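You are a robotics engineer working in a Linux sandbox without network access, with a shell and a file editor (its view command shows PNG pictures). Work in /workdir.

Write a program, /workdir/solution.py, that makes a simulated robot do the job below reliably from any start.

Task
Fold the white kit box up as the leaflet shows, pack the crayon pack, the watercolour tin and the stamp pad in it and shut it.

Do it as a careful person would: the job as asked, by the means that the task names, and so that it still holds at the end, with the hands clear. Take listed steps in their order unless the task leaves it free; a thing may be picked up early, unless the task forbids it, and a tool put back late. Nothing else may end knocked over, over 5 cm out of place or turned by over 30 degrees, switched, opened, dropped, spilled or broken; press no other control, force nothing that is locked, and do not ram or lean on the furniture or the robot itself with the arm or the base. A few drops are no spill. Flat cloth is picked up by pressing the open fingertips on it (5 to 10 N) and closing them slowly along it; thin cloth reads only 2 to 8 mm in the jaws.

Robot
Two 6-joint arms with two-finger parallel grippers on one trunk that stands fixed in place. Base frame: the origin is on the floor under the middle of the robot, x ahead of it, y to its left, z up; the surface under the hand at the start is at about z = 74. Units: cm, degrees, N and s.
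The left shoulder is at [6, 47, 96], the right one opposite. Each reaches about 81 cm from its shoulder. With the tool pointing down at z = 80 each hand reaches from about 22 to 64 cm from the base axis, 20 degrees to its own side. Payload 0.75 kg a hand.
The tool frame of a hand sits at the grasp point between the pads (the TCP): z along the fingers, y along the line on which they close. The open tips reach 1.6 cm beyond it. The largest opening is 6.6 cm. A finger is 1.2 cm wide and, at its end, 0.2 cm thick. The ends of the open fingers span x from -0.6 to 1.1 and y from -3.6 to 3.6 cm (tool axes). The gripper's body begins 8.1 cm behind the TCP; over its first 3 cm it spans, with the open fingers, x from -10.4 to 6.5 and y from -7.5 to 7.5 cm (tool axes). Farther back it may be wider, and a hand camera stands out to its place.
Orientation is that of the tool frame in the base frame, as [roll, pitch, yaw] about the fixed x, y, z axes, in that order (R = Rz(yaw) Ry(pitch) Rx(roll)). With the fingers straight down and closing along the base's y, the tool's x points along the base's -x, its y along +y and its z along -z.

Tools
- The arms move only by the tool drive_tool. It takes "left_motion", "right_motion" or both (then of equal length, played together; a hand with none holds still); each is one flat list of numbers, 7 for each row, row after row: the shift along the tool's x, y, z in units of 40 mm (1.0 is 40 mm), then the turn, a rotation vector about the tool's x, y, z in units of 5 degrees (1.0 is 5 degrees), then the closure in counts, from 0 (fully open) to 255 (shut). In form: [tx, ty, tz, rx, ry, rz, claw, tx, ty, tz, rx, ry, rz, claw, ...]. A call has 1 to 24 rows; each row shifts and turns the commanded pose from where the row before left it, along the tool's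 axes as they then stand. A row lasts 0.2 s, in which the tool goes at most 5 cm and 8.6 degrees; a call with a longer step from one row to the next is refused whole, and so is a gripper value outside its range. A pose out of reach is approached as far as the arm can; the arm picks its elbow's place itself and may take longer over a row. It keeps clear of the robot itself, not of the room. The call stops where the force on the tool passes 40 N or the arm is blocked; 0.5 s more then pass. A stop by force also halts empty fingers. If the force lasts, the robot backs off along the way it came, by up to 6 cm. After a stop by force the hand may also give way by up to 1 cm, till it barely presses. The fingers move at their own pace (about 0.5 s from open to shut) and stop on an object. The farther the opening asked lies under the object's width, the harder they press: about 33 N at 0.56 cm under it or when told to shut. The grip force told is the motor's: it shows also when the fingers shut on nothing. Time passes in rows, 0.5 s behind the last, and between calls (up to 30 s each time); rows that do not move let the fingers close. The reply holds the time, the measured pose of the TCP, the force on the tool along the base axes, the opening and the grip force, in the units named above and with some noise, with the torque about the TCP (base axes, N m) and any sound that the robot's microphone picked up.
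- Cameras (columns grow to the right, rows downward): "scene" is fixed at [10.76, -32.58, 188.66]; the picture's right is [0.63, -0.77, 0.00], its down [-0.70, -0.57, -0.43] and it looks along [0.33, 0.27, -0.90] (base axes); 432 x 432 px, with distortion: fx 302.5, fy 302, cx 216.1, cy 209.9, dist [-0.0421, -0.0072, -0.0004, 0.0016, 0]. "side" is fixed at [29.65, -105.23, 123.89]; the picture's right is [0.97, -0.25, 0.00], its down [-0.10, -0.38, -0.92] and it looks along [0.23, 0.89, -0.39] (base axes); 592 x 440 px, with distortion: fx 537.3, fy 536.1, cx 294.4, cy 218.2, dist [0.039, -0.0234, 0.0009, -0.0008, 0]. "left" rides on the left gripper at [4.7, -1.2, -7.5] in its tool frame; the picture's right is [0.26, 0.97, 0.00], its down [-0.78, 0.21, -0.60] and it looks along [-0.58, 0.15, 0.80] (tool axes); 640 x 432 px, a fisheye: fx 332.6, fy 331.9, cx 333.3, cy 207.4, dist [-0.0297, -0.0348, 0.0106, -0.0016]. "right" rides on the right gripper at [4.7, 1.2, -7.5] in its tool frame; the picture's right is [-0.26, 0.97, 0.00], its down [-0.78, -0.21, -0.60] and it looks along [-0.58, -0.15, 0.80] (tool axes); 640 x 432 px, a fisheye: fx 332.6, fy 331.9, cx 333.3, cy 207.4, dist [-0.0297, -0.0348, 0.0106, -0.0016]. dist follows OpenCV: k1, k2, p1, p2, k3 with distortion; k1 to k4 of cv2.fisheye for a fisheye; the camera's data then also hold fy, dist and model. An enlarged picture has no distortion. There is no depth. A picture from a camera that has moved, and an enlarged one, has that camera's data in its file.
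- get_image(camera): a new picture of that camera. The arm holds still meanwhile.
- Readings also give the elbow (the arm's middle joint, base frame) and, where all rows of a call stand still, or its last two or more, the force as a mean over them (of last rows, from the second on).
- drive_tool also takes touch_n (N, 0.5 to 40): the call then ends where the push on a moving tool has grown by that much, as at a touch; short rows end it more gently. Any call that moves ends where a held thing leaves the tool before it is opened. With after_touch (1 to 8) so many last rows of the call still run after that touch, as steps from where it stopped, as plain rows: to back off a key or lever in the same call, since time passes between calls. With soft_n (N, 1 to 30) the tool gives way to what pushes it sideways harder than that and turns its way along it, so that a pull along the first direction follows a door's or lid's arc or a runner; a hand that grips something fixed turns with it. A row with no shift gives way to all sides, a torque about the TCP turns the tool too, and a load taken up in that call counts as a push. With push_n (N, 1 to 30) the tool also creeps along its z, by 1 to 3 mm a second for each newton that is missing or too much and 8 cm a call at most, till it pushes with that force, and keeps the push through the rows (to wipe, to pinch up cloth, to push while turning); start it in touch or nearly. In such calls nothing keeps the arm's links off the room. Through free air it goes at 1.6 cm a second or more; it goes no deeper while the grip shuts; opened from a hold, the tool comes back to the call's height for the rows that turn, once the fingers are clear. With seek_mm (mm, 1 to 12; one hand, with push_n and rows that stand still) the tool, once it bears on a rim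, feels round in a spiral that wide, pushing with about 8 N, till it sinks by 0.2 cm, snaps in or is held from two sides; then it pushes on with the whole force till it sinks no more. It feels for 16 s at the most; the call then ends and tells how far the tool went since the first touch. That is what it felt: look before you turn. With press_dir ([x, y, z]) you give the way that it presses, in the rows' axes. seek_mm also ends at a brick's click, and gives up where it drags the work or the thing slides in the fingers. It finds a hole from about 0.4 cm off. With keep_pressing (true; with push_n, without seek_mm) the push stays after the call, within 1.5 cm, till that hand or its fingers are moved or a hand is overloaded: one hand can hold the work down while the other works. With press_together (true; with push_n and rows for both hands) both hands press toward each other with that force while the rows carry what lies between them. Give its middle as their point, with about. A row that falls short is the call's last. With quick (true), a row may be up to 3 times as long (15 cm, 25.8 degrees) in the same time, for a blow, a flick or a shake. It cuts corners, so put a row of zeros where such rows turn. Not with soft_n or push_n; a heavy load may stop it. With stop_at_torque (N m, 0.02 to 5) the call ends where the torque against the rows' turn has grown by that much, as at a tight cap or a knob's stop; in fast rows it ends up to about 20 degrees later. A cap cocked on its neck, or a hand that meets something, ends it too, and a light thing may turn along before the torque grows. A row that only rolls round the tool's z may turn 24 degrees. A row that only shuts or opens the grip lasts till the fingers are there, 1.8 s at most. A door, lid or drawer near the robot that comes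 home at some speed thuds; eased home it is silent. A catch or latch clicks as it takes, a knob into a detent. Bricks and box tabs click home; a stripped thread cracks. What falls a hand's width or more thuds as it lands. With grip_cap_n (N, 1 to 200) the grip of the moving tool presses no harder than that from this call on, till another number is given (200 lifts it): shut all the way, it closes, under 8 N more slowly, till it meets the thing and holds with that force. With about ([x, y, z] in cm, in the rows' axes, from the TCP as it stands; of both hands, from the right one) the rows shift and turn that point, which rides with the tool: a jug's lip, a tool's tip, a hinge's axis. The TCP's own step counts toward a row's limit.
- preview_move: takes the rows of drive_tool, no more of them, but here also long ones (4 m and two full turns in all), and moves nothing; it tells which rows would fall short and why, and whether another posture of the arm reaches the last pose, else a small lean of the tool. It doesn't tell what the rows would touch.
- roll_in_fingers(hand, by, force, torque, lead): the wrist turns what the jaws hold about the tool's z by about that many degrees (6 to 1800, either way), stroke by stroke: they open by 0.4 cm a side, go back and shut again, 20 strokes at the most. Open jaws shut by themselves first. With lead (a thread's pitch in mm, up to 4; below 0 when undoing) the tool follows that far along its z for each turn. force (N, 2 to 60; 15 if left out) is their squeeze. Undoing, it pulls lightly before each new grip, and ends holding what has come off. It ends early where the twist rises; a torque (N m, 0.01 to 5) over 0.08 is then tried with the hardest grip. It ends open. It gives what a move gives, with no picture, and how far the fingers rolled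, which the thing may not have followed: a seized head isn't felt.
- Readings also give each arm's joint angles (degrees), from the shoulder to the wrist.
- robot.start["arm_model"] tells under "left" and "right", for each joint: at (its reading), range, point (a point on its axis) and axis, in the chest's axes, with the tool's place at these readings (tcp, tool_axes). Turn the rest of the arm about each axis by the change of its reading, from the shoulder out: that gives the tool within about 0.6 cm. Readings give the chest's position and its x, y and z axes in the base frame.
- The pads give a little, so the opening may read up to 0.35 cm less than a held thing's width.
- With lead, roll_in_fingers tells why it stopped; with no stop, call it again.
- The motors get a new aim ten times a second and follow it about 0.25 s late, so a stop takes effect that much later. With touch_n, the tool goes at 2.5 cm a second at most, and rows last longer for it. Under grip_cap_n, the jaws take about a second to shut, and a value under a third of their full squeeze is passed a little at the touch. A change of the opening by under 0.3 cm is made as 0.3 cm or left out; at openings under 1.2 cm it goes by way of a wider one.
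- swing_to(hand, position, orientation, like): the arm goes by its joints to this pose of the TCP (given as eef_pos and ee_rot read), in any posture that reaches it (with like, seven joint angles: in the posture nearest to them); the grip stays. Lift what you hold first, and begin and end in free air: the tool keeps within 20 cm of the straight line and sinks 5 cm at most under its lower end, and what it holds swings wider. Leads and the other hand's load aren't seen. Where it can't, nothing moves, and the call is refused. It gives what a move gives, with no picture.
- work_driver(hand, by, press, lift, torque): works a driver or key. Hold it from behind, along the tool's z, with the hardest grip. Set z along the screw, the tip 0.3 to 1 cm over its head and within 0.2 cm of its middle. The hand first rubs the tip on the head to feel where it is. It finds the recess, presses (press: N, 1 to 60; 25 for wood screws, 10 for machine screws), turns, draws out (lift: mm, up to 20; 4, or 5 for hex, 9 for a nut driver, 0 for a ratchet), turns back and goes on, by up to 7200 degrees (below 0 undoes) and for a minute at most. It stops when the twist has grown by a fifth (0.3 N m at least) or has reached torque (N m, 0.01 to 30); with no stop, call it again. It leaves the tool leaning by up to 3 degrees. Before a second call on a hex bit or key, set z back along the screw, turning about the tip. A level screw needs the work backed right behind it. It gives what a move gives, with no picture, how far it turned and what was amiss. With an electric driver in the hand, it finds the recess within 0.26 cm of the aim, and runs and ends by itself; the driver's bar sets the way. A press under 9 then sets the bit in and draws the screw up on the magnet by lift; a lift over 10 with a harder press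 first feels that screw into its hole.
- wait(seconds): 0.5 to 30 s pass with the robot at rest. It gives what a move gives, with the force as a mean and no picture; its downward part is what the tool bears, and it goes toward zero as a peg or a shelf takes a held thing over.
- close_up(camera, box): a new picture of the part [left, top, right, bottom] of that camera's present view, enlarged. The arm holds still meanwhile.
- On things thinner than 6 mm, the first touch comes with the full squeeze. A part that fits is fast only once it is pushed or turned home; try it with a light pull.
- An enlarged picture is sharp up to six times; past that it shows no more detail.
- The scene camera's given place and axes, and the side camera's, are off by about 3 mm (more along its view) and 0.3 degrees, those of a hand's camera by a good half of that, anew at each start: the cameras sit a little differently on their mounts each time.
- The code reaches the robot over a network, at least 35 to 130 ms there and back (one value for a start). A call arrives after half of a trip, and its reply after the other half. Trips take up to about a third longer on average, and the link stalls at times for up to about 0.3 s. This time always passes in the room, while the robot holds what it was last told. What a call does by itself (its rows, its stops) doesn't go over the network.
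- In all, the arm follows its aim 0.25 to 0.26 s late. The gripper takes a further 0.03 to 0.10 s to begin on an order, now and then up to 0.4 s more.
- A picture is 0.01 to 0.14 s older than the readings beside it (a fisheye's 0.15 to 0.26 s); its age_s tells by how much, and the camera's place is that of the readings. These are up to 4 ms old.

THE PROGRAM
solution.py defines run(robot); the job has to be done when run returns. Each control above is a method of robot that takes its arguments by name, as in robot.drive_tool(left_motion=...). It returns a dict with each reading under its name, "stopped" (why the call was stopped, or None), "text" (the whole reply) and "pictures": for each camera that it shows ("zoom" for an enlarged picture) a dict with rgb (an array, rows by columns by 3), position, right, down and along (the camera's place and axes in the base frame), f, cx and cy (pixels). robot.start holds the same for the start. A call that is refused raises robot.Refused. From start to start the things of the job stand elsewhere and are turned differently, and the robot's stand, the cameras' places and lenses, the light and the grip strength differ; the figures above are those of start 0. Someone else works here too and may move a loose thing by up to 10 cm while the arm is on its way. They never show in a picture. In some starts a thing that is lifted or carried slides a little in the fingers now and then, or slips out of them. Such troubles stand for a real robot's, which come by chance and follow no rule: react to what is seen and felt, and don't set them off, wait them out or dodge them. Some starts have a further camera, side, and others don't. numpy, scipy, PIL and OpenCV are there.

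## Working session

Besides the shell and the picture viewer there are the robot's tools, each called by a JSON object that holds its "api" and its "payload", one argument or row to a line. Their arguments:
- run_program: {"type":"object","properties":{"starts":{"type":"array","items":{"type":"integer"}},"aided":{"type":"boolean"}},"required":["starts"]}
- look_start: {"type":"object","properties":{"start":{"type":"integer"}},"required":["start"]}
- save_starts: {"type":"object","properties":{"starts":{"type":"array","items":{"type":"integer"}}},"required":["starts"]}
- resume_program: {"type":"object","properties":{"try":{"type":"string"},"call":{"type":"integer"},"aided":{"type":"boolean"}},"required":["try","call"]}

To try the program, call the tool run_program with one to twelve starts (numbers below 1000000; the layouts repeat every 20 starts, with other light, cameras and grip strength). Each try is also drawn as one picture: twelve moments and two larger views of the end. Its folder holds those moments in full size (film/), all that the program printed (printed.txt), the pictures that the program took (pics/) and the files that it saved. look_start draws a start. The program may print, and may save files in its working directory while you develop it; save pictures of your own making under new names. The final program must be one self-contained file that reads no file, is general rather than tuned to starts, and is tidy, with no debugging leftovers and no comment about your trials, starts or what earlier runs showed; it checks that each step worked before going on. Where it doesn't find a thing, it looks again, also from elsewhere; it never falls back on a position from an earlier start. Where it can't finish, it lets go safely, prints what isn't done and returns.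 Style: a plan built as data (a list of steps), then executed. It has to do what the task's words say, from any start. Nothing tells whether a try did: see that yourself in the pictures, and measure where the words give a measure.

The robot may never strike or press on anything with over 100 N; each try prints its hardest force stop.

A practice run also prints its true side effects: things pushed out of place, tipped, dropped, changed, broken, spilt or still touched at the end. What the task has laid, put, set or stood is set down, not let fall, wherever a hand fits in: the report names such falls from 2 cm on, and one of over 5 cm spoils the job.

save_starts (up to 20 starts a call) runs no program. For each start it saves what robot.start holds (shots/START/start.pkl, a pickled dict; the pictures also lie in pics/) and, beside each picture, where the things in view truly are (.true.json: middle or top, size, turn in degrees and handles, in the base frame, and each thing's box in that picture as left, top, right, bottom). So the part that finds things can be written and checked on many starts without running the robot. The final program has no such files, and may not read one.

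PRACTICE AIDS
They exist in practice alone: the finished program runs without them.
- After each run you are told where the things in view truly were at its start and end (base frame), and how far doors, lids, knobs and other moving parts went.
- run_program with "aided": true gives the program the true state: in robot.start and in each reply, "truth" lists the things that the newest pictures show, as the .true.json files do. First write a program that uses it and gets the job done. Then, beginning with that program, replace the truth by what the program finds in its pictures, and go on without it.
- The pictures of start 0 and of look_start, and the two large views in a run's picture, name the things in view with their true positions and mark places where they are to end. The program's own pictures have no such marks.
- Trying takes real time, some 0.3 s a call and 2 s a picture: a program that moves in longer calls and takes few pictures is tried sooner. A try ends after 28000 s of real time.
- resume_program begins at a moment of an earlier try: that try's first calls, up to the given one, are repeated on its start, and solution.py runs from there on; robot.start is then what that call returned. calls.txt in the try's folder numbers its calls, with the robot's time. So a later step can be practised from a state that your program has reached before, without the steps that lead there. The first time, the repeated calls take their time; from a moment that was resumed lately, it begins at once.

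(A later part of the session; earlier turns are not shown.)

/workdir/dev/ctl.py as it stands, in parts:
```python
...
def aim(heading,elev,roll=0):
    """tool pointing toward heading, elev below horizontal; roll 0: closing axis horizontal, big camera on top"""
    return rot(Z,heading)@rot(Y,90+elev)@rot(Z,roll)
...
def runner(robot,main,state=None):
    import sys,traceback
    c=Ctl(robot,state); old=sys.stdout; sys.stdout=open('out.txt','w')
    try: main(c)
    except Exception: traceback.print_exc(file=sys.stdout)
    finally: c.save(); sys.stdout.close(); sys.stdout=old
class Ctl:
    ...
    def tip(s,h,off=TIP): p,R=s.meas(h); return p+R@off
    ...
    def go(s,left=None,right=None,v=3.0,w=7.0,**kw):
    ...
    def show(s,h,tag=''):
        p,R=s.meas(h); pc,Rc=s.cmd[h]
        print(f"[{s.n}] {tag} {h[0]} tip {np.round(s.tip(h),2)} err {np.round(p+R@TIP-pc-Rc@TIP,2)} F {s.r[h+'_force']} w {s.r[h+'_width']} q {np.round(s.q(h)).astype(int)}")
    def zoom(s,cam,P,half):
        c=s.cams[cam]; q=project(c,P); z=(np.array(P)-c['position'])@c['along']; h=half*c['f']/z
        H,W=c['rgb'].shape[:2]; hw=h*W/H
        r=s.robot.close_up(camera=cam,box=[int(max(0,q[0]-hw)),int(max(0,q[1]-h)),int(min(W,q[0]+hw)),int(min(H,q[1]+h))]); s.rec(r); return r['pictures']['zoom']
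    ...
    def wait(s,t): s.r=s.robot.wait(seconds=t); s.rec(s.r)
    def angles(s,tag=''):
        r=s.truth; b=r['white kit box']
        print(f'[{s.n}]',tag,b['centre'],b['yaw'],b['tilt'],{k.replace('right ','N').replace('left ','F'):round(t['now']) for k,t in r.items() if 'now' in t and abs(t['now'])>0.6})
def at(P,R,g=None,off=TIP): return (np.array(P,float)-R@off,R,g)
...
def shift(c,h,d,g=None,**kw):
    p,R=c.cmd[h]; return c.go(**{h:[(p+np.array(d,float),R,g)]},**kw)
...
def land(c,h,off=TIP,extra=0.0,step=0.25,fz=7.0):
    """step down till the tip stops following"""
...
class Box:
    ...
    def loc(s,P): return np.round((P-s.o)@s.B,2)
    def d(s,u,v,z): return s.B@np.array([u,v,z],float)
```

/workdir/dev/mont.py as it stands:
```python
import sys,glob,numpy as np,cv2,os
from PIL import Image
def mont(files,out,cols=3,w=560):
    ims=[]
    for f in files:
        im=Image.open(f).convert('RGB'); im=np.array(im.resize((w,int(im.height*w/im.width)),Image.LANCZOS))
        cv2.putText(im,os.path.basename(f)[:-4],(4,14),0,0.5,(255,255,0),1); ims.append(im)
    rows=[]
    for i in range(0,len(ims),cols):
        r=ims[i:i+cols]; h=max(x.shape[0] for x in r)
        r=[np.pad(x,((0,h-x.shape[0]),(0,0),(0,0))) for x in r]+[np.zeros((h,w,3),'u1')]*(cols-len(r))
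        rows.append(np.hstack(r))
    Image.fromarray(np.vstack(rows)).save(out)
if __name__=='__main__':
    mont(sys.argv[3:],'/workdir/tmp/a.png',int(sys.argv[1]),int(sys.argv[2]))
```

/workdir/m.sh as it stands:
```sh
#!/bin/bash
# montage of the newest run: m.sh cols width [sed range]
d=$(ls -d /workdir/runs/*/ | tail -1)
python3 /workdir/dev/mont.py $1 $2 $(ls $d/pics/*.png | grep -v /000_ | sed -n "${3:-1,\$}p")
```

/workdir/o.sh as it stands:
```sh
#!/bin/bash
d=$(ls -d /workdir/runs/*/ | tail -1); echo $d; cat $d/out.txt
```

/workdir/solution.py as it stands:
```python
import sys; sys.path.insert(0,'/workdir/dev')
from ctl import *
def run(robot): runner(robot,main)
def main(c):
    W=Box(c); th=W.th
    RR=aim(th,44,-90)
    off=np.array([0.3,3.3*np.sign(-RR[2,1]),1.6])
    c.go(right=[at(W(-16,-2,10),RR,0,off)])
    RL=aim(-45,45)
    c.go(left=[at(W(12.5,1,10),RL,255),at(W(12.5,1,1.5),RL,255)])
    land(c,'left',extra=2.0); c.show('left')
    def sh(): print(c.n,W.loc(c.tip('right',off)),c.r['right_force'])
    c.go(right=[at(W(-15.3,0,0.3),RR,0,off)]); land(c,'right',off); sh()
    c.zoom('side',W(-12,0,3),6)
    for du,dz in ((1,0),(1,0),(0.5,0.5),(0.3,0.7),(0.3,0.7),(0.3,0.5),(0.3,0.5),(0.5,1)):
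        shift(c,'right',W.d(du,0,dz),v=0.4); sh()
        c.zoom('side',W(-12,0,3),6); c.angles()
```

{"api": "run_program", "payload": {
  "starts": [0],
  "aided": true
}}

```text
start 0: the program ran to its end; ended at 26 s after 29 calls; force stops 0; side effects: kit box left side is still touched; picture: runs/011_start0/film.png
truly, at the start (base frame, cm): white kit box middle [45.8, -2.5, 74.1], turned -174.0 degrees; crayon pack middle [33.3, 37.1, 75.4], turned -103.0 degrees; white kit box inside top [45.8, -2.6, 74.3], turned -174.0 degrees; watercolour tin middle [42.1, 34.5, 75.4], turned -108.0 degrees; stamp pad middle [50.9, 32.0, 75.5], turned -102.0 degrees; white kit box right side middle [33.8, -3.7, 74.1], turned to 0.0 degrees (shut 90.0, open 0.0); white kit box right front ear middle [32.7, 7.1, 74.1], turned to -0.0 degrees (shut 90.0, open 0.0); white kit box right back ear middle [34.8, -14.4, 74.1], turned to 0.0 degrees (shut 90.0, open 0.0); white kit box front wall middle [44.7, 8.3, 74.1], turned to -0.0 degrees (shut 90.0, open 0.0); white kit box wall top middle [44.4, 11.3, 74.1], turned to -0.0 degrees (shut 90.0, open 0.0); white kit box inner wall middle [44.1, 14.2, 74.1], turned to -0.0 degrees (shut 90.0, open 0.0); white kit box back wall middle [46.8, -13.2, 74.1], turned to -0.0 degrees (shut 90.0, open 0.0); goods board middle [42.1, 34.5, 74.3], turned -106.0 degrees; white kit box right lid wing middle [36.9, -24.9, 74.1], turned to 0.0 degrees (shut 90.0, open 0.0); white kit box left side middle [57.8, -1.3, 74.1], turned to 0.0 degrees (shut 90.0, open 0.0); white kit box left front ear middle [56.7, 9.4, 74.1], turned to -0.0 degrees (shut 90.0, open 0.0)
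truly, at the end (base frame, cm): white kit box middle [47.6, -2.7, 74.2], turned -175.0 degrees; crayon pack middle [33.3, 37.1, 75.4], turned -103.0 degrees; white kit box inside top [47.6, -2.9, 74.3], turned -175.0 degrees; watercolour tin middle [42.1, 34.5, 75.4], turned -108.0 degrees; stamp pad middle [50.9, 32.0, 75.5], turned -102.0 degrees; white kit box left side middle [59.6, -1.6, 74.1], turned to 0.0 degrees (shut 90.0, open 0.0); white kit box right side middle [35.6, -3.8, 74.2], turned to -0.0 degrees (shut 90.0, open 0.0); white kit box left front ear middle [58.6, 9.1, 74.2], turned to 0.0 degrees (shut 90.0, open 0.0); white kit box right front ear middle [34.6, 6.9, 74.2], turned to 0.0 degrees (shut 90.0, open 0.0); white kit box left back ear middle [60.6, -12.3, 74.2], turned to 0.0 degrees (shut 90.0, open 0.0); white kit box right back ear middle [36.6, -14.5, 74.2], turned to 0.0 degrees (shut 90.0, open 0.0); white kit box front wall middle [46.6, 8.1, 74.2], turned to 0.0 degrees (shut 90.0, open 0.0); white kit box back wall middle [48.6, -13.5, 74.2], turned to 0.0 degrees (shut 90.0, open 0.0); white kit box wall top middle [46.3, 11.1, 74.2], turned to -0.0 degrees (shut 90.0, open 0.0); white kit box inner wall middle [46.0, 14.0, 74.2], turned to -0.0 degrees (shut 90.0, open 0.0); washing tub middle [78.2, 0.5, 78.2], turned -90.0 degrees
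truly, parts that move: white kit box right side turns from 90 (shut) to 0 (open) degrees: 0 at the start, 0 to 0 on the way, -0 at the end; white kit box right front ear turns from 90 (shut) to 0 (open) degrees: -0 at the start, -0 to -0 on the way, 0 at the end; white kit box right back ear turns from 90 (shut) to 0 (open) degrees: 0 at the start, 0 to 0 on the way, 0 at the end; white kit box front wall turns from 90 (shut) to 0 (open) degrees: -0 at the start, -0 to -0 on the way, 0 at the end; white kit box wall top turns from 90 (shut) to 0 (open) degrees: -0 at the start, -0 to -0 on the way, -0 at the end; white kit box inner wall turns from 90 (shut) to 0 (open) degrees: -0 at the start, -0 to -0 on the way, -0 at the end; white kit box back wall turns from 90 (shut) to 0 (open) degrees: -0 at the start, -0 to -0 on the way, 0 at the end; white kit box right lid wing turns from 90 (shut) to 0 (open) degrees: 0 at the start, 0 to 0 on the way, 0 at the end
```

```bash
cd /workdir; ./o.sh; ./m.sh 3 420
```

```text
/workdir/runs/011_start0/
  land left [1.25 1.06 0.96 0.96] [-10.3, 8.1, 7.1]
[6]  l tip [58.89 -0.63 74.93] err [ 0.76 -0.43  2.18] F [-7.8, 6.0, 13.5] w 0.0 q [ 41  63  56   9  14 -12]
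  land right [ 0.93  0.63  0.55  0.27 -0.02 -0.01] [-4.3, -8.3, 9.4]
12 [-15.08   0.07  -0.01] [-4.3, -8.3, 9.4]
14 [-14.72   0.44  -0.  ] [-8.6, -8.8, 10.4]
[15]  [46.1, -2.7, 74.1] -175.0 0 {}
16 [-13.9    0.81  -0.01] [-8.8, -7.0, 8.4]
[17]  [46.4, -2.7, 74.2] -175.0 0 {}
18 [-13.47   0.58   0.  ] [-8.0, -8.0, 4.5]
[19]  [46.9, -2.7, 74.2] -175.0 0 {}
20 [-13.22   0.36   0.  ] [-7.6, -5.1, 1.0]
[21]  [47.1, -2.7, 74.2] -175.0 0 {}
22 [-13.1    0.19  -0.01] [-4.3, -0.8, -3.5]
[23]  [47.3, -2.7, 74.2] -175.0 0 {}
24 [-12.92  -0.1    0.  ] [-5.4, -1.3, -3.3]
[25]  [47.5, -2.7, 74.2] -175.0 0 {}
26 [-12.    -0.51   0.51] [-0.5, -0.6, -5.4]
[27]  [47.6, -2.7, 74.2] -175.0 0 {}
28 [-11.44  -0.46   1.62] [-0.1, -1.1, -4.8]
[29]  [47.6, -2.7, 74.2] -175.0 0 {}
```

View /workdir/tmp/a.png

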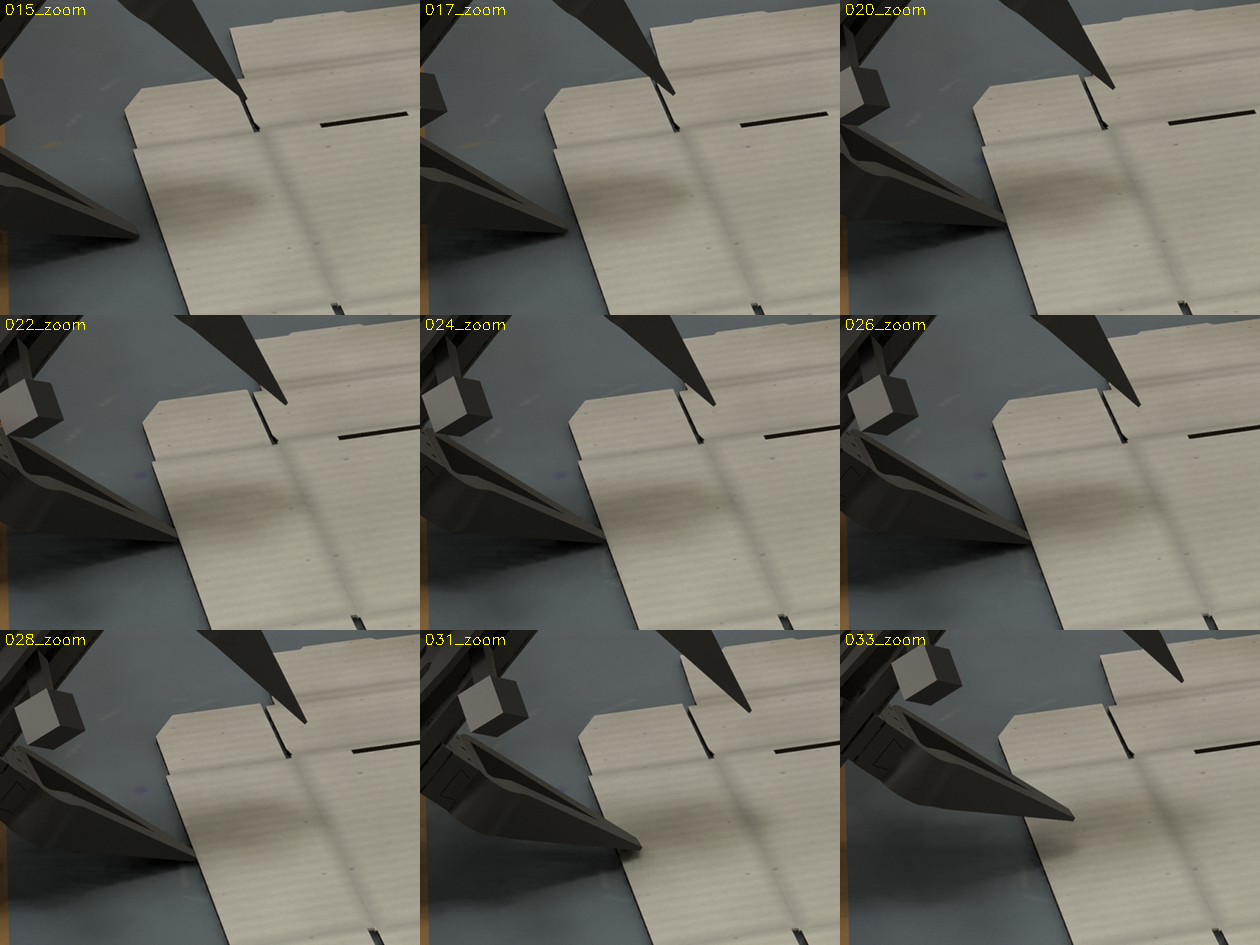

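```bash
cd /workdir; sed -i 's/RR=aim(th,44,-90)/RR=aim(th,76,-90)/; s/W(-15.3,0,0.3)/W(-15.3,0,0.8)/; s/((1,0),(1,0),(0.5,0.5),(0.3,0.7),(0.3,0.7),(0.3,0.5),(0.3,0.5),(0.5,1))/((1,0),(1,0),(0.5,0.5),(0.3,0.5),(0.3,0.5),(0.3,0.4),(0.3,0.4),(0.3,0.6))/' solution.py
```

```text
(no output)
```

{"api": "run_program", "payload": {
  "starts": [0],
  "aided": true
}}

```text
start 0: the program ran to its end; ended at 28 s after 33 calls; force stops 0; side effects: kit box right side is still touched; kit box left side is still touched; picture: runs/012_start0/film.png
truly, at the start (base frame, cm): white kit box middle [45.8, -2.5, 74.1], turned -174.0 degrees; crayon pack middle [33.3, 37.1, 75.4], turned -103.0 degrees; white kit box inside top [45.8, -2.6, 74.3], turned -174.0 degrees; watercolour tin middle [42.1, 34.5, 75.4], turned -108.0 degrees; stamp pad middle [50.9, 32.0, 75.5], turned -102.0 degrees; white kit box right side middle [33.8, -3.7, 74.1], turned to 0.0 degrees (shut 90.0, open 0.0); white kit box right front ear middle [32.7, 7.1, 74.1], turned to -0.0 degrees (shut 90.0, open 0.0); white kit box right back ear middle [34.8, -14.4, 74.1], turned to 0.0 degrees (shut 90.0, open 0.0); white kit box front wall middle [44.7, 8.3, 74.1], turned to -0.0 degrees (shut 90.0, open 0.0); white kit box wall top middle [44.4, 11.3, 74.1], turned to -0.0 degrees (shut 90.0, open 0.0); white kit box inner wall middle [44.1, 14.2, 74.1], turned to -0.0 degrees (shut 90.0, open 0.0); white kit box back wall middle [46.8, -13.2, 74.1], turned to -0.0 degrees (shut 90.0, open 0.0); goods board middle [42.1, 34.5, 74.3], turned -106.0 degrees; white kit box right lid wing middle [36.9, -24.9, 74.1], turned to 0.0 degrees (shut 90.0, open 0.0); white kit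 box left side middle [57.8, -1.3, 74.1], turned to 0.0 degrees (shut 90.0, open 0.0); white kit box left front ear middle [56.7, 9.4, 74.1], turned to -0.0 degrees (shut 90.0, open 0.0)
truly, at the end (base frame, cm): white kit box middle [48.2, -2.8, 74.6], turned -174.0 degrees; crayon pack middle [33.3, 37.1, 75.4], turned -103.0 degrees; white kit box inside top [48.2, -3.0, 74.7], turned -174.0 degrees; watercolour tin middle [42.1, 34.5, 75.4], turned -108.0 degrees; stamp pad middle [50.9, 32.0, 75.5], turned -102.0 degrees; white kit box right side middle [36.2, -4.1, 75.2], turned to 0.6 degrees (shut 90.0, open 0.0); white kit box left side middle [60.2, -1.6, 74.1], turned to 2.7 degrees (shut 90.0, open 0.0); white kit box right front ear middle [35.1, 6.6, 75.2], turned to 0.0 degrees (shut 90.0, open 0.0); white kit box left front ear middle [59.1, 9.1, 74.2], turned to 0.0 degrees (shut 90.0, open 0.0); white kit box left back ear middle [61.3, -12.3, 74.2], turned to 0.0 degrees (shut 90.0, open 0.0); white kit box right back ear middle [37.3, -14.8, 75.2], turned to 0.0 degrees (shut 90.0, open 0.0); white kit box front wall middle [47.1, 7.9, 74.6], turned to 0.4 degrees (shut 90.0, open 0.0); white kit box back wall middle [49.3, -13.6, 74.6], turned to 0.8 degrees (shut 90.0, open 0.0); white kit box wall top middle [46.8, 10.9, 74.6], turned to -0.0 degrees (shut 90.0, open 0.0); white kit box inner wall middle [46.5, 13.8, 74.7], turned to -0.0 degrees (shut 90.0, open 0.0); washing tub middle [78.2, 0.5, 78.2], turned -90.0 degrees
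truly, parts that move: white kit box right side turns from 90 (shut) to 0 (open) degrees: 0 at the start, 0 to 0.6 on the way, 0.6 at the end; white kit box right front ear turns from 90 (shut) to 0 (open) degrees: -0 at the start, -0 to -0 on the way, 0 at the end; white kit box right back ear turns from 90 (shut) to 0 (open) degrees: 0 at the start, 0 to 0 on the way, 0 at the end; white kit box front wall turns from 90 (shut) to 0 (open) degrees: -0 at the start, -0 to 0.4 on the way, 0.4 at the end; white kit box wall top turns from 90 (shut) to 0 (open) degrees: -0 at the start, -0 to -0 on the way, -0 at the end; white kit box inner wall turns from 90 (shut) to 0 (open) degrees: -0 at the start, -0 to -0 on the way, -0 at the end; white kit box back wall turns from 90 (shut) to 0 (open) degrees: -0 at the start, -0 to 0.8 on the way, 0.8 at the end; white kit box right lid wing turns from 90 (shut) to 0 (open) degrees: 0 at the start, 0 to 0 on the way, 0 at the end
```

```bash
cd /workdir; ./o.sh; ./m.sh 3 420 4,9
```

```text
/workdir/runs/012_start0/
  land left [1.28 1.07 0.96 0.97 0.96] [-10.5, 8.4, 7.1]
[7]  l tip [58.89 -0.75 74.94] err [ 0.76 -0.55  2.44] F [-7.1, 5.3, 14.9] w 0.0 q [ 41  63  56   9  15 -11]
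  land right [ 1.48  1.27  1.09  0.78  0.58  0.29  0.14 -0.01 -0.02] [-4.5, -6.5, 10.1]
16 [-15.14   0.31  -0.02] [-4.5, -6.5, 10.1]
18 [-14.91   0.5   -0.01] [-12.5, -14.7, 13.9]
[19]  [46.2, -2.8, 74.1] -175.0 0 {}
20 [-14.27   0.84  -0.  ] [-14.8, -13.4, 13.1]
[21]  [46.2, -2.8, 74.2] -175.0 0 {}
22 [-14.03   0.93  -0.01] [-12.6, -9.6, 6.1]
[23]  [46.5, -2.7, 74.2] -175.0 0 {}
24 [-13.47   0.61   0.06] [-11.3, -9.3, 1.8]
[25]  [47.1, -2.8, 74.2] -175.0 0 {}
26 [-13.15   0.62   0.36] [-10.0, -8.8, 0.7]
[27]  [47.4, -2.8, 74.3] -175.0 1 {'Fside': 1}
28 [-12.88   0.5    0.62] [-9.3, -7.9, 0.1]
[29]  [47.7, -2.8, 74.4] -175.0 1 {'Fside': 2}
30 [-12.65   0.48   0.86] [-8.5, -6.8, -0.9]
[31]  [47.9, -2.8, 74.5] -175.0 2 {'Fside': 2}
32 [-12.4    0.32   1.17] [-8.1, -5.6, -1.8]
[33]  [48.2, -2.8, 74.6] -174.0 3 {'back wall': 1, 'Fside': 3}
```

View /workdir/tmp/a.png

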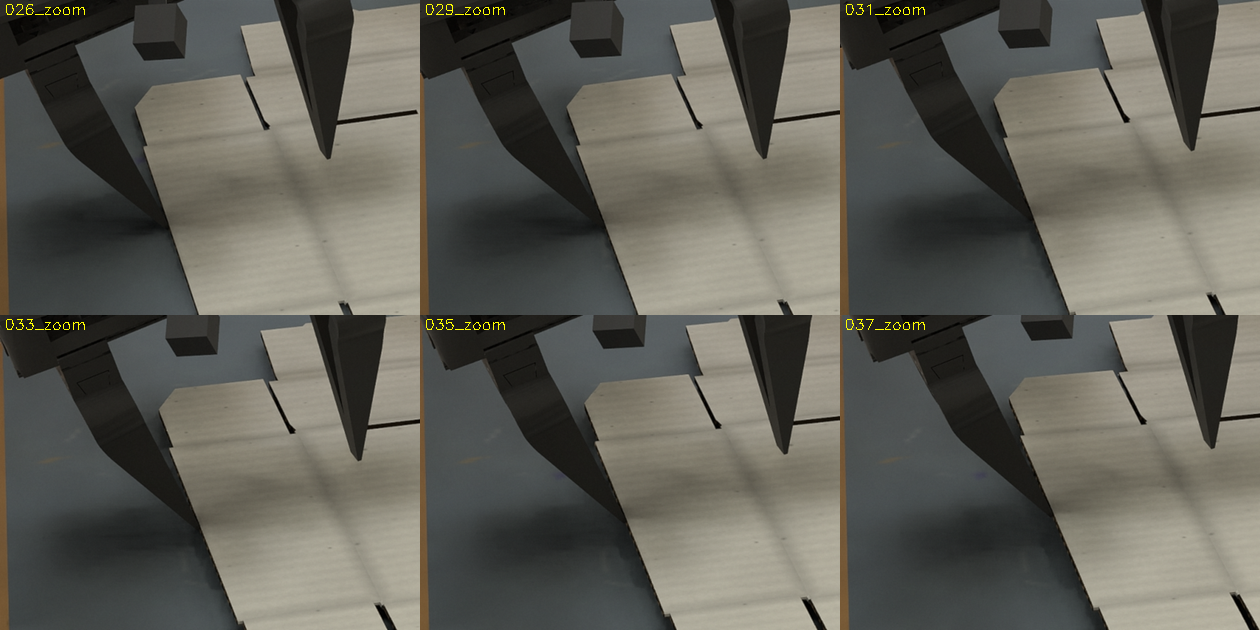

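```bash
cd /workdir; cat > solution.py <<'E'
import sys; sys.path.insert(0,'/workdir/dev')
from ctl import *
def run(robot): runner(robot,main)
def main(c):
    W=Box(c); th=W.th
    RR=aim(th,76,-90)
    off=np.array([0.3,3.3*np.sign(-RR[2,1]),1.6])
    c.go(right=[at(W(-16,-2,10),RR,0,off)])
    RL=aim(-65,42)
    c.go(left=[at(W(5,1,10),RL,255),at(W(5,1,1.5),RL,255)])
    land(c,'left',extra=2.5); c.show('left')
    def sh(): print(c.n,W.loc(c.tip('right',off)),c.r['right_force'])
    c.go(right=[at(W(-15.3,0,0.8),RR,0,off)]); land(c,'right',off); sh()
    for du,dz in ((1,0),(1,0.4),(0.5,0.6),(0.3,0.5),(0.3,0.6),(0.3,0.6),(0.4,0.7),(0.5,0.7),(0.6,0.6),(0.8,0.4),(1,0),(1,0)):
        shift(c,'right',W.d(du,0,dz),v=0.4); sh()
        c.zoom('side',W(-11,0,3),6); c.angles()
E
```

```text
(no output)
```

{"api": "run_program", "payload": {
  "starts": [0],
  "aided": true
}}

```text
start 0: the program ran to its end; ended at 32 s after 38 calls; force stops 0; side effects: kit box is still touched; picture: runs/013_start0/film.png
truly, at the start (base frame, cm): white kit box middle [45.8, -2.5, 74.1], turned -174.0 degrees; crayon pack middle [33.3, 37.1, 75.4], turned -103.0 degrees; white kit box inside top [45.8, -2.6, 74.3], turned -174.0 degrees; watercolour tin middle [42.1, 34.5, 75.4], turned -108.0 degrees; stamp pad middle [50.9, 32.0, 75.5], turned -102.0 degrees; white kit box right side middle [33.8, -3.7, 74.1], turned to 0.0 degrees (shut 90.0, open 0.0); white kit box right front ear middle [32.7, 7.1, 74.1], turned to -0.0 degrees (shut 90.0, open 0.0); white kit box right back ear middle [34.8, -14.4, 74.1], turned to 0.0 degrees (shut 90.0, open 0.0); white kit box front wall middle [44.7, 8.3, 74.1], turned to -0.0 degrees (shut 90.0, open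 0.0); white kit box wall top middle [44.4, 11.3, 74.1], turned to -0.0 degrees (shut 90.0, open 0.0); white kit box inner wall middle [44.1, 14.2, 74.1], turned to -0.0 degrees (shut 90.0, open 0.0); white kit box back wall middle [46.8, -13.2, 74.1], turned to -0.0 degrees (shut 90.0, open 0.0); goods board middle [42.1, 34.5, 74.3], turned -106.0 degrees; white kit box right lid wing middle [36.9, -24.9, 74.1], turned to 0.0 degrees (shut 90.0, open 0.0); white kit box left side middle [57.8, -1.3, 74.1], turned to 0.0 degrees (shut 90.0, open 0.0); white kit box left front ear middle [56.7, 9.4, 74.1], turned to -0.0 degrees (shut 90.0, open 0.0)
truly, at the end (base frame, cm): white kit box middle [46.7, -2.4, 74.1], turned -175.0 degrees; crayon pack middle [33.3, 37.1, 75.4], turned -103.0 degrees; white kit box inside top [46.7, -2.5, 74.3], turned -175.0 degrees; watercolour tin middle [42.1, 34.5, 75.4], turned -108.0 degrees; stamp pad middle [50.9, 32.0, 75.5], turned -102.0 degrees; white kit box left side middle [58.7, -1.2, 74.2], turned to 0.0 degrees (shut 90.0, open 0.0); white kit box right side middle [34.7, -3.5, 74.2], turned to 1.1 degrees (shut 90.0, open 0.0); white kit box front wall middle [45.7, 8.4, 74.2], turned to 0.0 degrees (shut 90.0, open 0.0); white kit box back wall middle [47.7, -13.2, 74.1], turned to 0.0 degrees (shut 90.0, open 0.0); white kit box left front ear middle [57.7, 9.5, 74.2], turned to 0.0 degrees (shut 90.0, open 0.0); white kit box right front ear middle [33.7, 7.2, 74.2], turned to 0.0 degrees (shut 90.0, open 0.0); white kit box wall top middle [45.4, 11.4, 74.2], turned to -0.0 degrees (shut 90.0, open 0.0); white kit box left back ear middle [59.7, -11.9, 74.2], turned to 0.0 degrees (shut 90.0, open 0.0); white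 kit box right back ear middle [35.7, -14.2, 74.2], turned to 0.0 degrees (shut 90.0, open 0.0); white kit box inner wall middle [45.1, 14.3, 74.2], turned to -0.0 degrees (shut 90.0, open 0.0); white kit box lid middle [48.7, -23.4, 74.1], turned to -0.0 degrees (shut 90.0, open 0.0)
truly, parts that move: white kit box right side turns from 90 (shut) to 0 (open) degrees: 0 at the start, 0 to 1.1 on the way, 1.1 at the end; white kit box right front ear turns from 90 (shut) to 0 (open) degrees: -0 at the start, -0 to -0 on the way, 0 at the end; white kit box right back ear turns from 90 (shut) to 0 (open) degrees: 0 at the start, 0 to 0 on the way, 0 at the end; white kit box front wall turns from 90 (shut) to 0 (open) degrees: -0 at the start, -0 to 0.1 on the way, 0 at the end; white kit box wall top turns from 90 (shut) to 0 (open) degrees: -0 at the start, -0 to -0 on the way, -0 at the end; white kit box inner wall turns from 90 (shut) to 0 (open) degrees: -0 at the start, -0 to -0 on the way, -0 at the end; white kit box back wall turns from 90 (shut) to 0 (open) degrees: -0 at the start, -0 to -0 on the way, 0 at the end; white kit box right lid wing turns from 90 (shut) to 0 (open) degrees: 0 at the start, 0 to 0 on the way, 0 at the end
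```

```bash
cd /workdir; ./o.sh; ./m.sh 3 420 4,12
```

```text
/workdir/runs/013_start0/
  land left [1.33 1.19 1.16 1.17] [-5.4, 5.5, 8.8]
[6]  l tip [51.53 -1.67 75.17] err [ 0.87 -0.69  2.92] F [-4.2, 4.1, 17.2] w 0.0 q [ 41  55  74  80  18 -96]
  land right [ 1.36  1.07  0.83  0.62  0.44  0.18 -0.02 -0.02] [-5.5, -11.3, 8.4]
14 [-15.29   0.15  -0.02] [-5.5, -11.3, 8.4]
15 [-14.79   0.52  -0.01] [-8.1, -10.4, 6.0]
[16]  [45.8, -2.5, 74.1] -174.0 0 {}
17 [-14.39   0.74  -0.03] [-14.1, -12.2, 6.8]
[18]  [46.1, -2.4, 74.1] -175.0 0 {}
19 [-14.02   0.65   0.11] [-11.3, -7.6, 1.1]
[20]  [46.5, -2.4, 74.1] -175.0 0 {'Nside': 1}
21 [-12.75   0.08   0.57] [-3.3, -6.6, -0.1]
[22]  [46.7, -2.4, 74.1] -175.0 0 {'Nside': 1}
23 [-12.46  -0.09   0.82] [-3.2, -5.2, -0.9]
[24]  [46.7, -2.4, 74.1] -175.0 0 {'Nside': 1}
  CLOSE 25 (1.1, 'body', 'f-')
25 [-12.14  -0.09   1.23] [-2.8, -5.3, -2.2]
[26]  [46.7, -2.4, 74.1] -175.0 0 {'Nside': 1}
  CLOSE 27 (1.0, 'body', 'f-')
27 [-11.8   -0.06   1.67] [-3.2, -3.7, -2.2]
[28]  [46.7, -2.4, 74.1] -175.0 0 {'Nside': 1}
  CLOSE 29 (0.9, 'body', 'f-')
29 [-11.32  -0.17   2.22] [-2.6, -2.7, -2.8]
[30]  [46.7, -2.4, 74.1] -175.0 0 {'Nside': 1}
  CLOSE 31 (0.9, 'body', 'f-')
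31 [-10.75  -0.08   2.86] [-2.6, -3.7, -2.9]
[32]  [46.7, -2.4, 74.1] -175.0 0 {'Nside': 1}
  CLOSE 33 (0.9, 'body', 'f-')
33 [-9.84  0.03  3.81] [-3.3, -5.0, -2.0]
[34]  [46.7, -2.4, 74.1] -175.0 0 {'Nside': 1}
35 [-8.66  0.22  4.73] [-6.9, -10.0, 1.1]
[36]  [46.7, -2.4, 74.1] -175.0 0 {'Nside': 1}
  CLOSE 37 (1.0, 'd405', 'body')
37 [-7.73  0.27  4.67] [-8.2, -10.4, 1.0]
[38]  [46.7, -2.4, 74.1] -175.0 0 {'Nside': 1}
```

View /workdir/tmp/a.png

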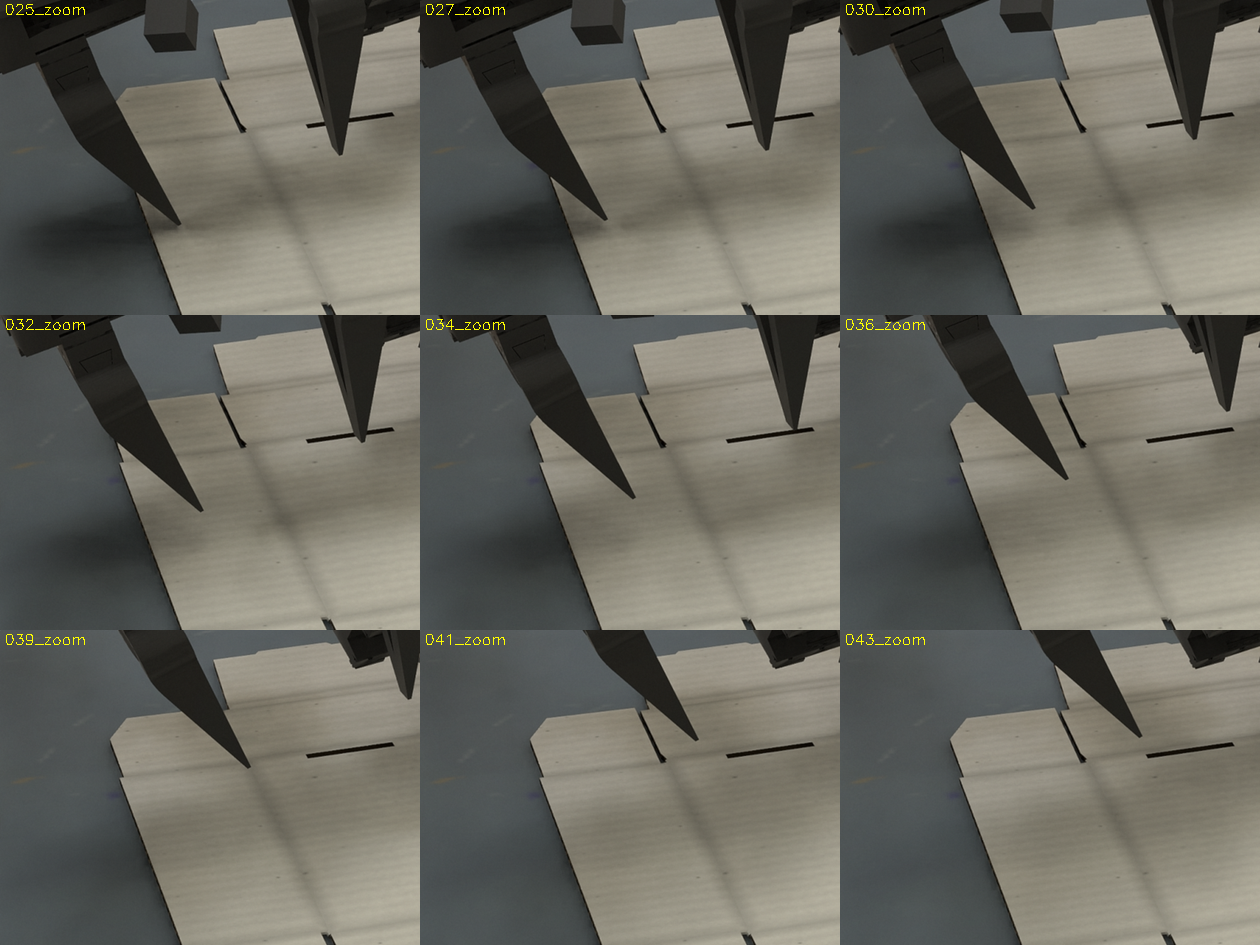

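```bash
cd /workdir; python3 - <<'E'
s=open('/workdir/dev/ctl.py').read()
s=s.replace("round(t['now']) for k,t in r.items() if 'now' in t and abs(t['now'])>0.6","t['now'] for k,t in r.items() if 'now' in t and abs(t['now'])>0.9")
s=s.replace("print(f'[{s.n}]',tag,b['centre']","print(f'[{s.n}]',s.r['t'],tag,b['centre']")
open('/workdir/dev/ctl.py','w').write(s)
E
cat > solution.py <<'E'
import sys; sys.path.insert(0,'/workdir/dev')
from ctl import *
def run(robot): runner(robot,main,('/workdir/runs/012_start0',32))
def main(c):
    W=Box(c); th=W.th
    RR=c.cmd['right'][1]
    off=np.array([0.3,3.3*np.sign(-RR[2,1]),1.6])
    def sh(): print(c.n,W.loc(c.tip('right',off)),c.r['right_force'])
    for du,dz in ((0.1,1),(0.15,1),(0.2,1),(0.25,1),(0.3,1),(0.35,1),(0.4,1),(0.45,1),(-0.4,-1),(-0.4,-1),(-0.4,-1),(-0.6,-1),(-1,-1),(-2,-1)):
        shift(c,'right',W.d(du,0,dz),v=0.4); sh()
        c.zoom('side',W(0,0,5),14); c.angles()
    shift(c,'left',[-1,1,8]); c.zoom('side',W(0,0,5),14); c.angles()
    for t in(2,10,30): c.wait(t); c.zoom('side',W(0,0,5),14); c.angles()
E
```

```text
(no output)
```

{"api": "resume_program", "payload": {
  "try": "runs/012_start0",
  "call": 32,
  "aided": true
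}}

```text
start 0: the program ran to its end; ended at 92 s after 36 calls; force stops 0; side effects: none; picture: runs/014_start0/film.png
truly, at the start (base frame, cm): white kit box middle [45.8, -2.5, 74.1], turned -174.0 degrees; crayon pack middle [33.3, 37.1, 75.4], turned -103.0 degrees; white kit box inside top [45.8, -2.6, 74.3], turned -174.0 degrees; watercolour tin middle [42.1, 34.5, 75.4], turned -108.0 degrees; stamp pad middle [50.9, 32.0, 75.5], turned -102.0 degrees; white kit box right side middle [33.8, -3.7, 74.1], turned to 0.0 degrees (shut 90.0, open 0.0); white kit box right front ear middle [32.7, 7.1, 74.1], turned to -0.0 degrees (shut 90.0, open 0.0); white kit box right back ear middle [34.8, -14.4, 74.1], turned to 0.0 degrees (shut 90.0, open 0.0); white kit box front wall middle [44.7, 8.3, 74.1], turned to -0.0 degrees (shut 90.0, open 0.0); white kit box wall top middle [44.4, 11.3, 74.1], turned to -0.0 degrees (shut 90.0, open 0.0); white kit box inner wall middle [44.1, 14.2, 74.1], turned to -0.0 degrees (shut 90.0, open 0.0); white kit box back wall middle [46.8, -13.2, 74.1], turned to -0.0 degrees (shut 90.0, open 0.0); goods board middle [42.1, 34.5, 74.3], turned -106.0 degrees; white kit box right lid wing middle [36.9, -24.9, 74.1], turned to 0.0 degrees (shut 90.0, open 0.0); white kit box left side middle [57.8, -1.3, 74.1], turned to 0.0 degrees (shut 90.0, open 0.0); white kit box left front ear middle [56.7, 9.4, 74.1], turned to -0.0 degrees (shut 90.0, open 0.0)
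truly, at the end (base frame, cm): white kit box middle [48.0, -2.8, 74.2], turned -173.0 degrees; crayon pack middle [33.3, 37.1, 75.4], turned -103.0 degrees; white kit box inside top [48.1, -3.0, 74.3], turned -173.0 degrees; watercolour tin middle [42.1, 34.5, 75.4], turned -108.0 degrees; stamp pad middle [50.9, 32.0, 75.5], turned -102.0 degrees; white kit box right side middle [36.1, -4.4, 74.2], turned to 0.8 degrees (shut 90.0, open 0.0); white kit box left side middle [60.0, -1.3, 74.2], turned to 0.0 degrees (shut 90.0, open 0.0); white kit box left front ear middle [58.6, 9.4, 74.2], turned to 0.0 degrees (shut 90.0, open 0.0); white kit box right front ear middle [34.7, 6.3, 74.2], turned to -0.0 degrees (shut 90.0, open 0.0); white kit box front wall middle [46.7, 7.9, 74.2], turned to 0.2 degrees (shut 90.0, open 0.0); white kit box right back ear middle [37.5, -15.0, 74.2], turned to -0.0 degrees (shut 90.0, open 0.0); white kit box wall top middle [46.3, 10.9, 74.2], turned to -0.0 degrees (shut 90.0, open 0.0); white kit box left back ear middle [61.4, -12.0, 74.2], turned to 0.0 degrees (shut 90.0, open 0.0); white kit box inner wall middle [45.9, 13.8, 74.2], turned to -0.0 degrees (shut 90.0, open 0.0); white kit box back wall middle [49.4, -13.6, 74.2], turned to -0.0 degrees (shut 90.0, open 0.0); washing tub middle [78.2, 0.5, 78.2], turned -90.0 degrees
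truly, parts that move: white kit box right side turns from 90 (shut) to 0 (open) degrees: 0 at the start, 0 to 0.8 on the way, 0.8 at the end; white kit box right front ear turns from 90 (shut) to 0 (open) degrees: -0 at the start, -0 to -0 on the way, -0 at the end; white kit box right back ear turns from 90 (shut) to 0 (open) degrees: 0 at the start, 0 to 0 on the way, -0 at the end; white kit box front wall turns from 90 (shut) to 0 (open) degrees: -0 at the start, -0 to 0.4 on the way, 0.2 at the end; white kit box wall top turns from 90 (shut) to 0 (open) degrees: -0 at the start, -0 to -0 on the way, -0 at the end; white kit box inner wall turns from 90 (shut) to 0 (open) degrees: -0 at the start, -0 to -0 on the way, -0 at the end; white kit box back wall turns from 90 (shut) to 0 (open) degrees: -0 at the start, -0 to 0.9 on the way, -0 at the end; white kit box right lid wing turns from 90 (shut) to 0 (open) degrees: 0 at the start, 0 to 0 on the way, 0 at the end
```

```bash
cd /workdir; ./o.sh; ./m.sh 3 420 '2~3'
```

```text
/workdir/runs/014_start0/
33 [-14.61   0.57   1.3 ] [-3.7, -0.6, -3.6]
[34] 29.4  [48.4, -3.0, 74.6] -173.0 3 {'Fside': 3.0}
35 [-14.01   0.18   2.02] [0.1, 0.0, -5.1]
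[36] 30.7  [48.4, -3.0, 74.1] -173.0 0 {}
37 [-13.75   0.12   3.03] [0.1, 0.0, -5.3]
[38] 32.0  [48.4, -3.0, 74.1] -173.0 0 {}
39 [-13.5    0.05   4.04] [-0.3, -0.5, -4.4]
[40] 33.2  [48.4, -3.0, 74.1] -173.0 0 {}
41 [-13.2    0.13   5.09] [-0.1, -0.7, -4.7]
[42] 34.5  [48.4, -3.0, 74.1] -173.0 0 {}
43 [-12.87   0.16   6.05] [-0.4, -0.7, -6.2]
[44] 35.8  [48.4, -3.0, 74.1] -173.0 0 {}
45 [-12.42   0.22   7.  ] [0.4, -1.1, -5.5]
[46] 37.0  [48.4, -3.0, 74.1] -173.0 0 {}
47 [-11.96   0.21   8.07] [-0.2, -0.4, -5.1]
[48] 38.3  [48.4, -3.0, 74.1] -173.0 0 {}
49 [-11.98   0.47   7.83] [6.1, 9.4, -0.5]
[50] 39.5  [48.4, -3.0, 74.1] -173.0 0 {}
51 [-12.51   0.41   6.92] [6.4, 9.2, -1.4]
[52] 40.8  [48.4, -3.0, 74.1] -173.0 0 {}
53 [-12.76   0.54   6.35] [4.0, 8.2, -0.8]
[54] 42.0  [48.4, -3.0, 74.1] -173.0 0 {}
55 [-13.13   0.62   5.69] [3.8, 4.9, 0.2]
[56] 43.3  [48.4, -3.0, 74.1] -173.0 0 {}
57 [-14.21   0.58   4.52] [3.7, 6.8, -1.5]
[58] 44.8  [48.4, -3.0, 74.1] -173.0 0 {}
59 [-16.34   0.31   2.68] [5.5, 10.0, -3.2]
[60] 46.6  [48.4, -3.0, 74.1] -173.0 0 {}
[62] 47.9  [48.0, -2.8, 74.2] -173.0 0 {}
[64] 50.5  [48.0, -2.8, 74.2] -173.0 0 {}
[66] 61.2  [48.0, -2.8, 74.2] -173.0 0 {}
[68] 91.8  [48.0, -2.8, 74.2] -173.0 0 {}
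```

View /workdir/tmp/a.png

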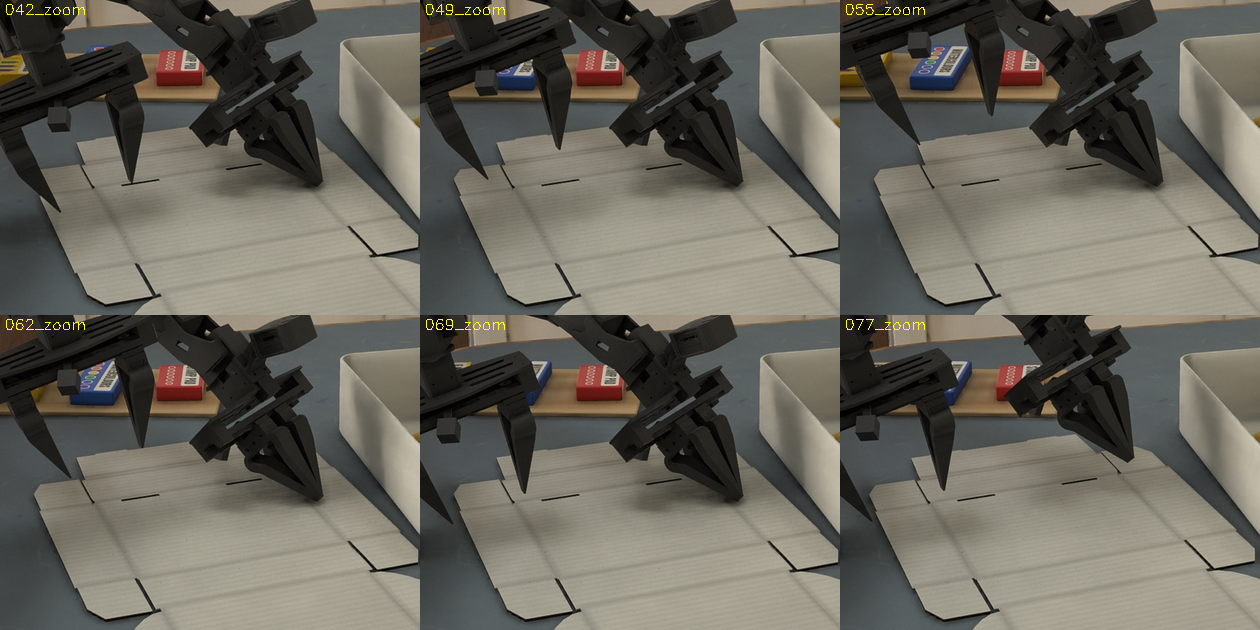

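```bash
cd /workdir; cat > solution.py <<'E'
import sys; sys.path.insert(0,'/workdir/dev')
from ctl import *
def run(robot): runner(robot,main)
def main(c):
    W=Box(c); th=W.th
    RR=aim(th+12,72,-90)
    off=np.array([0.3,3.3*np.sign(-RR[2,1]),1.6])
    c.go(right=[at(W(-16,-4,14),RR,0,off)])
    RL=aim(-75,40)
    c.go(left=[at(W(3,5,10),RL,255),at(W(3,5,1.5),RL,255)])
    land(c,'left',extra=2.5); c.show('left')
    def sh(): print(c.n,W.loc(c.tip('right',off)),c.r['right_force'])
    c.go(right=[at(W(-15.5,-4,-2.5),RR,0,off)]); sh()
    for u,z in ((-14,-2.5),(-13.3,-1),(-13,0),(-12.8,1),(-12.3,2),(-11.3,3),(-10.3,3.3)):
        c.go(right=[at(W(u,-4,z),RR,0,off)],v=0.4); sh()
        c.zoom('side',W(-11,0,3),8); c.angles()
    shift(c,'right',W.d(-4,0,3));  c.zoom('side',W(-11,0,3),8); c.angles()
    for t in(2,10,30): c.wait(t); c.zoom('side',W(0,0,5),14); c.angles()
E
```

```text
(no output)
```

{"api": "run_program", "payload": {
  "starts": [12],
  "aided": true
}}

```text
start 12: the program ran to its end; ended at 68 s after 31 calls; force stops 0; side effects: kit box is still touched; picture: runs/015_start12/film.png
truly, at the start (base frame, cm): white kit box middle [37.9, -1.3, 74.1], turned 174.0 degrees; crayon pack middle [34.8, 30.7, 75.4], turned -74.0 degrees; white kit box inside top [37.9, -1.5, 74.3], turned 174.0 degrees; watercolour tin middle [43.7, 32.9, 75.4], turned -79.0 degrees; stamp pad middle [52.7, 35.0, 75.5], turned -73.0 degrees; goods board middle [43.7, 32.9, 74.3], turned -77.0 degrees; white kit box right side middle [25.9, 0.0, 74.1], turned to -0.0 degrees (shut 90.0, open 0.0); white kit box right front ear middle [27.1, 10.6, 74.1], turned to -0.0 degrees (shut 90.0, open 0.0); white kit box right back ear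 middle [24.8, -10.7, 74.1], turned to 0.0 degrees (shut 90.0, open 0.0); white kit box front wall middle [39.0, 9.4, 74.1], turned to -0.0 degrees (shut 90.0, open 0.0); white kit box back wall middle [36.8, -12.1, 74.1], turned to -0.0 degrees (shut 90.0, open 0.0); white kit box inner wall middle [39.7, 15.3, 74.1], turned to -0.0 degrees (shut 90.0, open 0.0); white kit box wall top middle [39.4, 12.4, 74.1], turned to -0.0 degrees (shut 90.0, open 0.0); white kit box left side middle [49.9, -2.6, 74.1], turned to 0.0 degrees (shut 90.0, open 0.0); white kit box right lid wing middle [24.7, -21.5, 74.1], turned to 0.0 degrees (shut 90.0, open 0.0); white kit box left front ear middle [51.0, 8.1, 74.1], turned to -0.0 degrees (shut 90.0, open 0.0)
truly, at the end (base frame, cm): white kit box middle [37.9, -1.3, 74.1], turned 174.0 degrees; crayon pack middle [34.8, 30.7, 75.4], turned -74.0 degrees; white kit box inside top [37.9, -1.5, 74.3], turned 174.0 degrees; watercolour tin middle [43.7, 32.9, 75.4], turned -79.0 degrees; stamp pad middle [52.7, 35.0, 75.5], turned -73.0 degrees; white kit box front wall middle [39.0, 9.4, 74.1], turned to 0.0 degrees (shut 90.0, open 0.0); white kit box left side middle [49.9, -2.6, 74.1], turned to 0.0 degrees (shut 90.0, open 0.0); white kit box wall top middle [39.4, 12.4, 74.2], turned to -0.0 degrees (shut 90.0, open 0.0); white kit box left front ear middle [51.0, 8.1, 74.1], turned to 0.0 degrees (shut 90.0, open 0.0); white kit box inner wall middle [39.7, 15.3, 74.2], turned to -0.0 degrees (shut 90.0, open 0.0); white kit box right side middle [25.9, -0.1, 74.1], turned to -0.0 degrees (shut 90.0, open 0.0); white kit box back wall middle [36.8, -12.1, 74.1], turned to 0.0 degrees (shut 90.0, open 0.0); white kit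 box right back ear middle [24.8, -10.7, 74.1], turned to 0.0 degrees (shut 90.0, open 0.0); white kit box right front ear middle [27.1, 10.6, 74.1], turned to -0.0 degrees (shut 90.0, open 0.0); white kit box left back ear middle [48.7, -13.3, 74.1], turned to 0.0 degrees (shut 90.0, open 0.0); white kit box right lid wing middle [24.7, -21.5, 74.2], turned to -0.0 degrees (shut 90.0, open 0.0)
truly, parts that move: white kit box right side turns from 90 (shut) to 0 (open) degrees: -0 at the start, -0 to -0 on the way, -0 at the end; white kit box right front ear turns from 90 (shut) to 0 (open) degrees: -0 at the start, -0 to -0 on the way, -0 at the end; white kit box right back ear turns from 90 (shut) to 0 (open) degrees: 0 at the start, 0 to 0 on the way, 0 at the end; white kit box front wall turns from 90 (shut) to 0 (open) degrees: -0 at the start, -0 to -0 on the way, 0 at the end; white kit box back wall turns from 90 (shut) to 0 (open) degrees: -0 at the start, -0 to -0 on the way, 0 at the end; white kit box inner wall turns from 90 (shut) to 0 (open) degrees: -0 at the start, -0 to -0 on the way, -0 at the end; white kit box wall top turns from 90 (shut) to 0 (open) degrees: -0 at the start, -0 to -0 on the way, -0 at the end; white kit box left side turns from 90 (shut) to 0 (open) degrees: 0 at the start, 0 to 0 on the way, 0 at the end
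```

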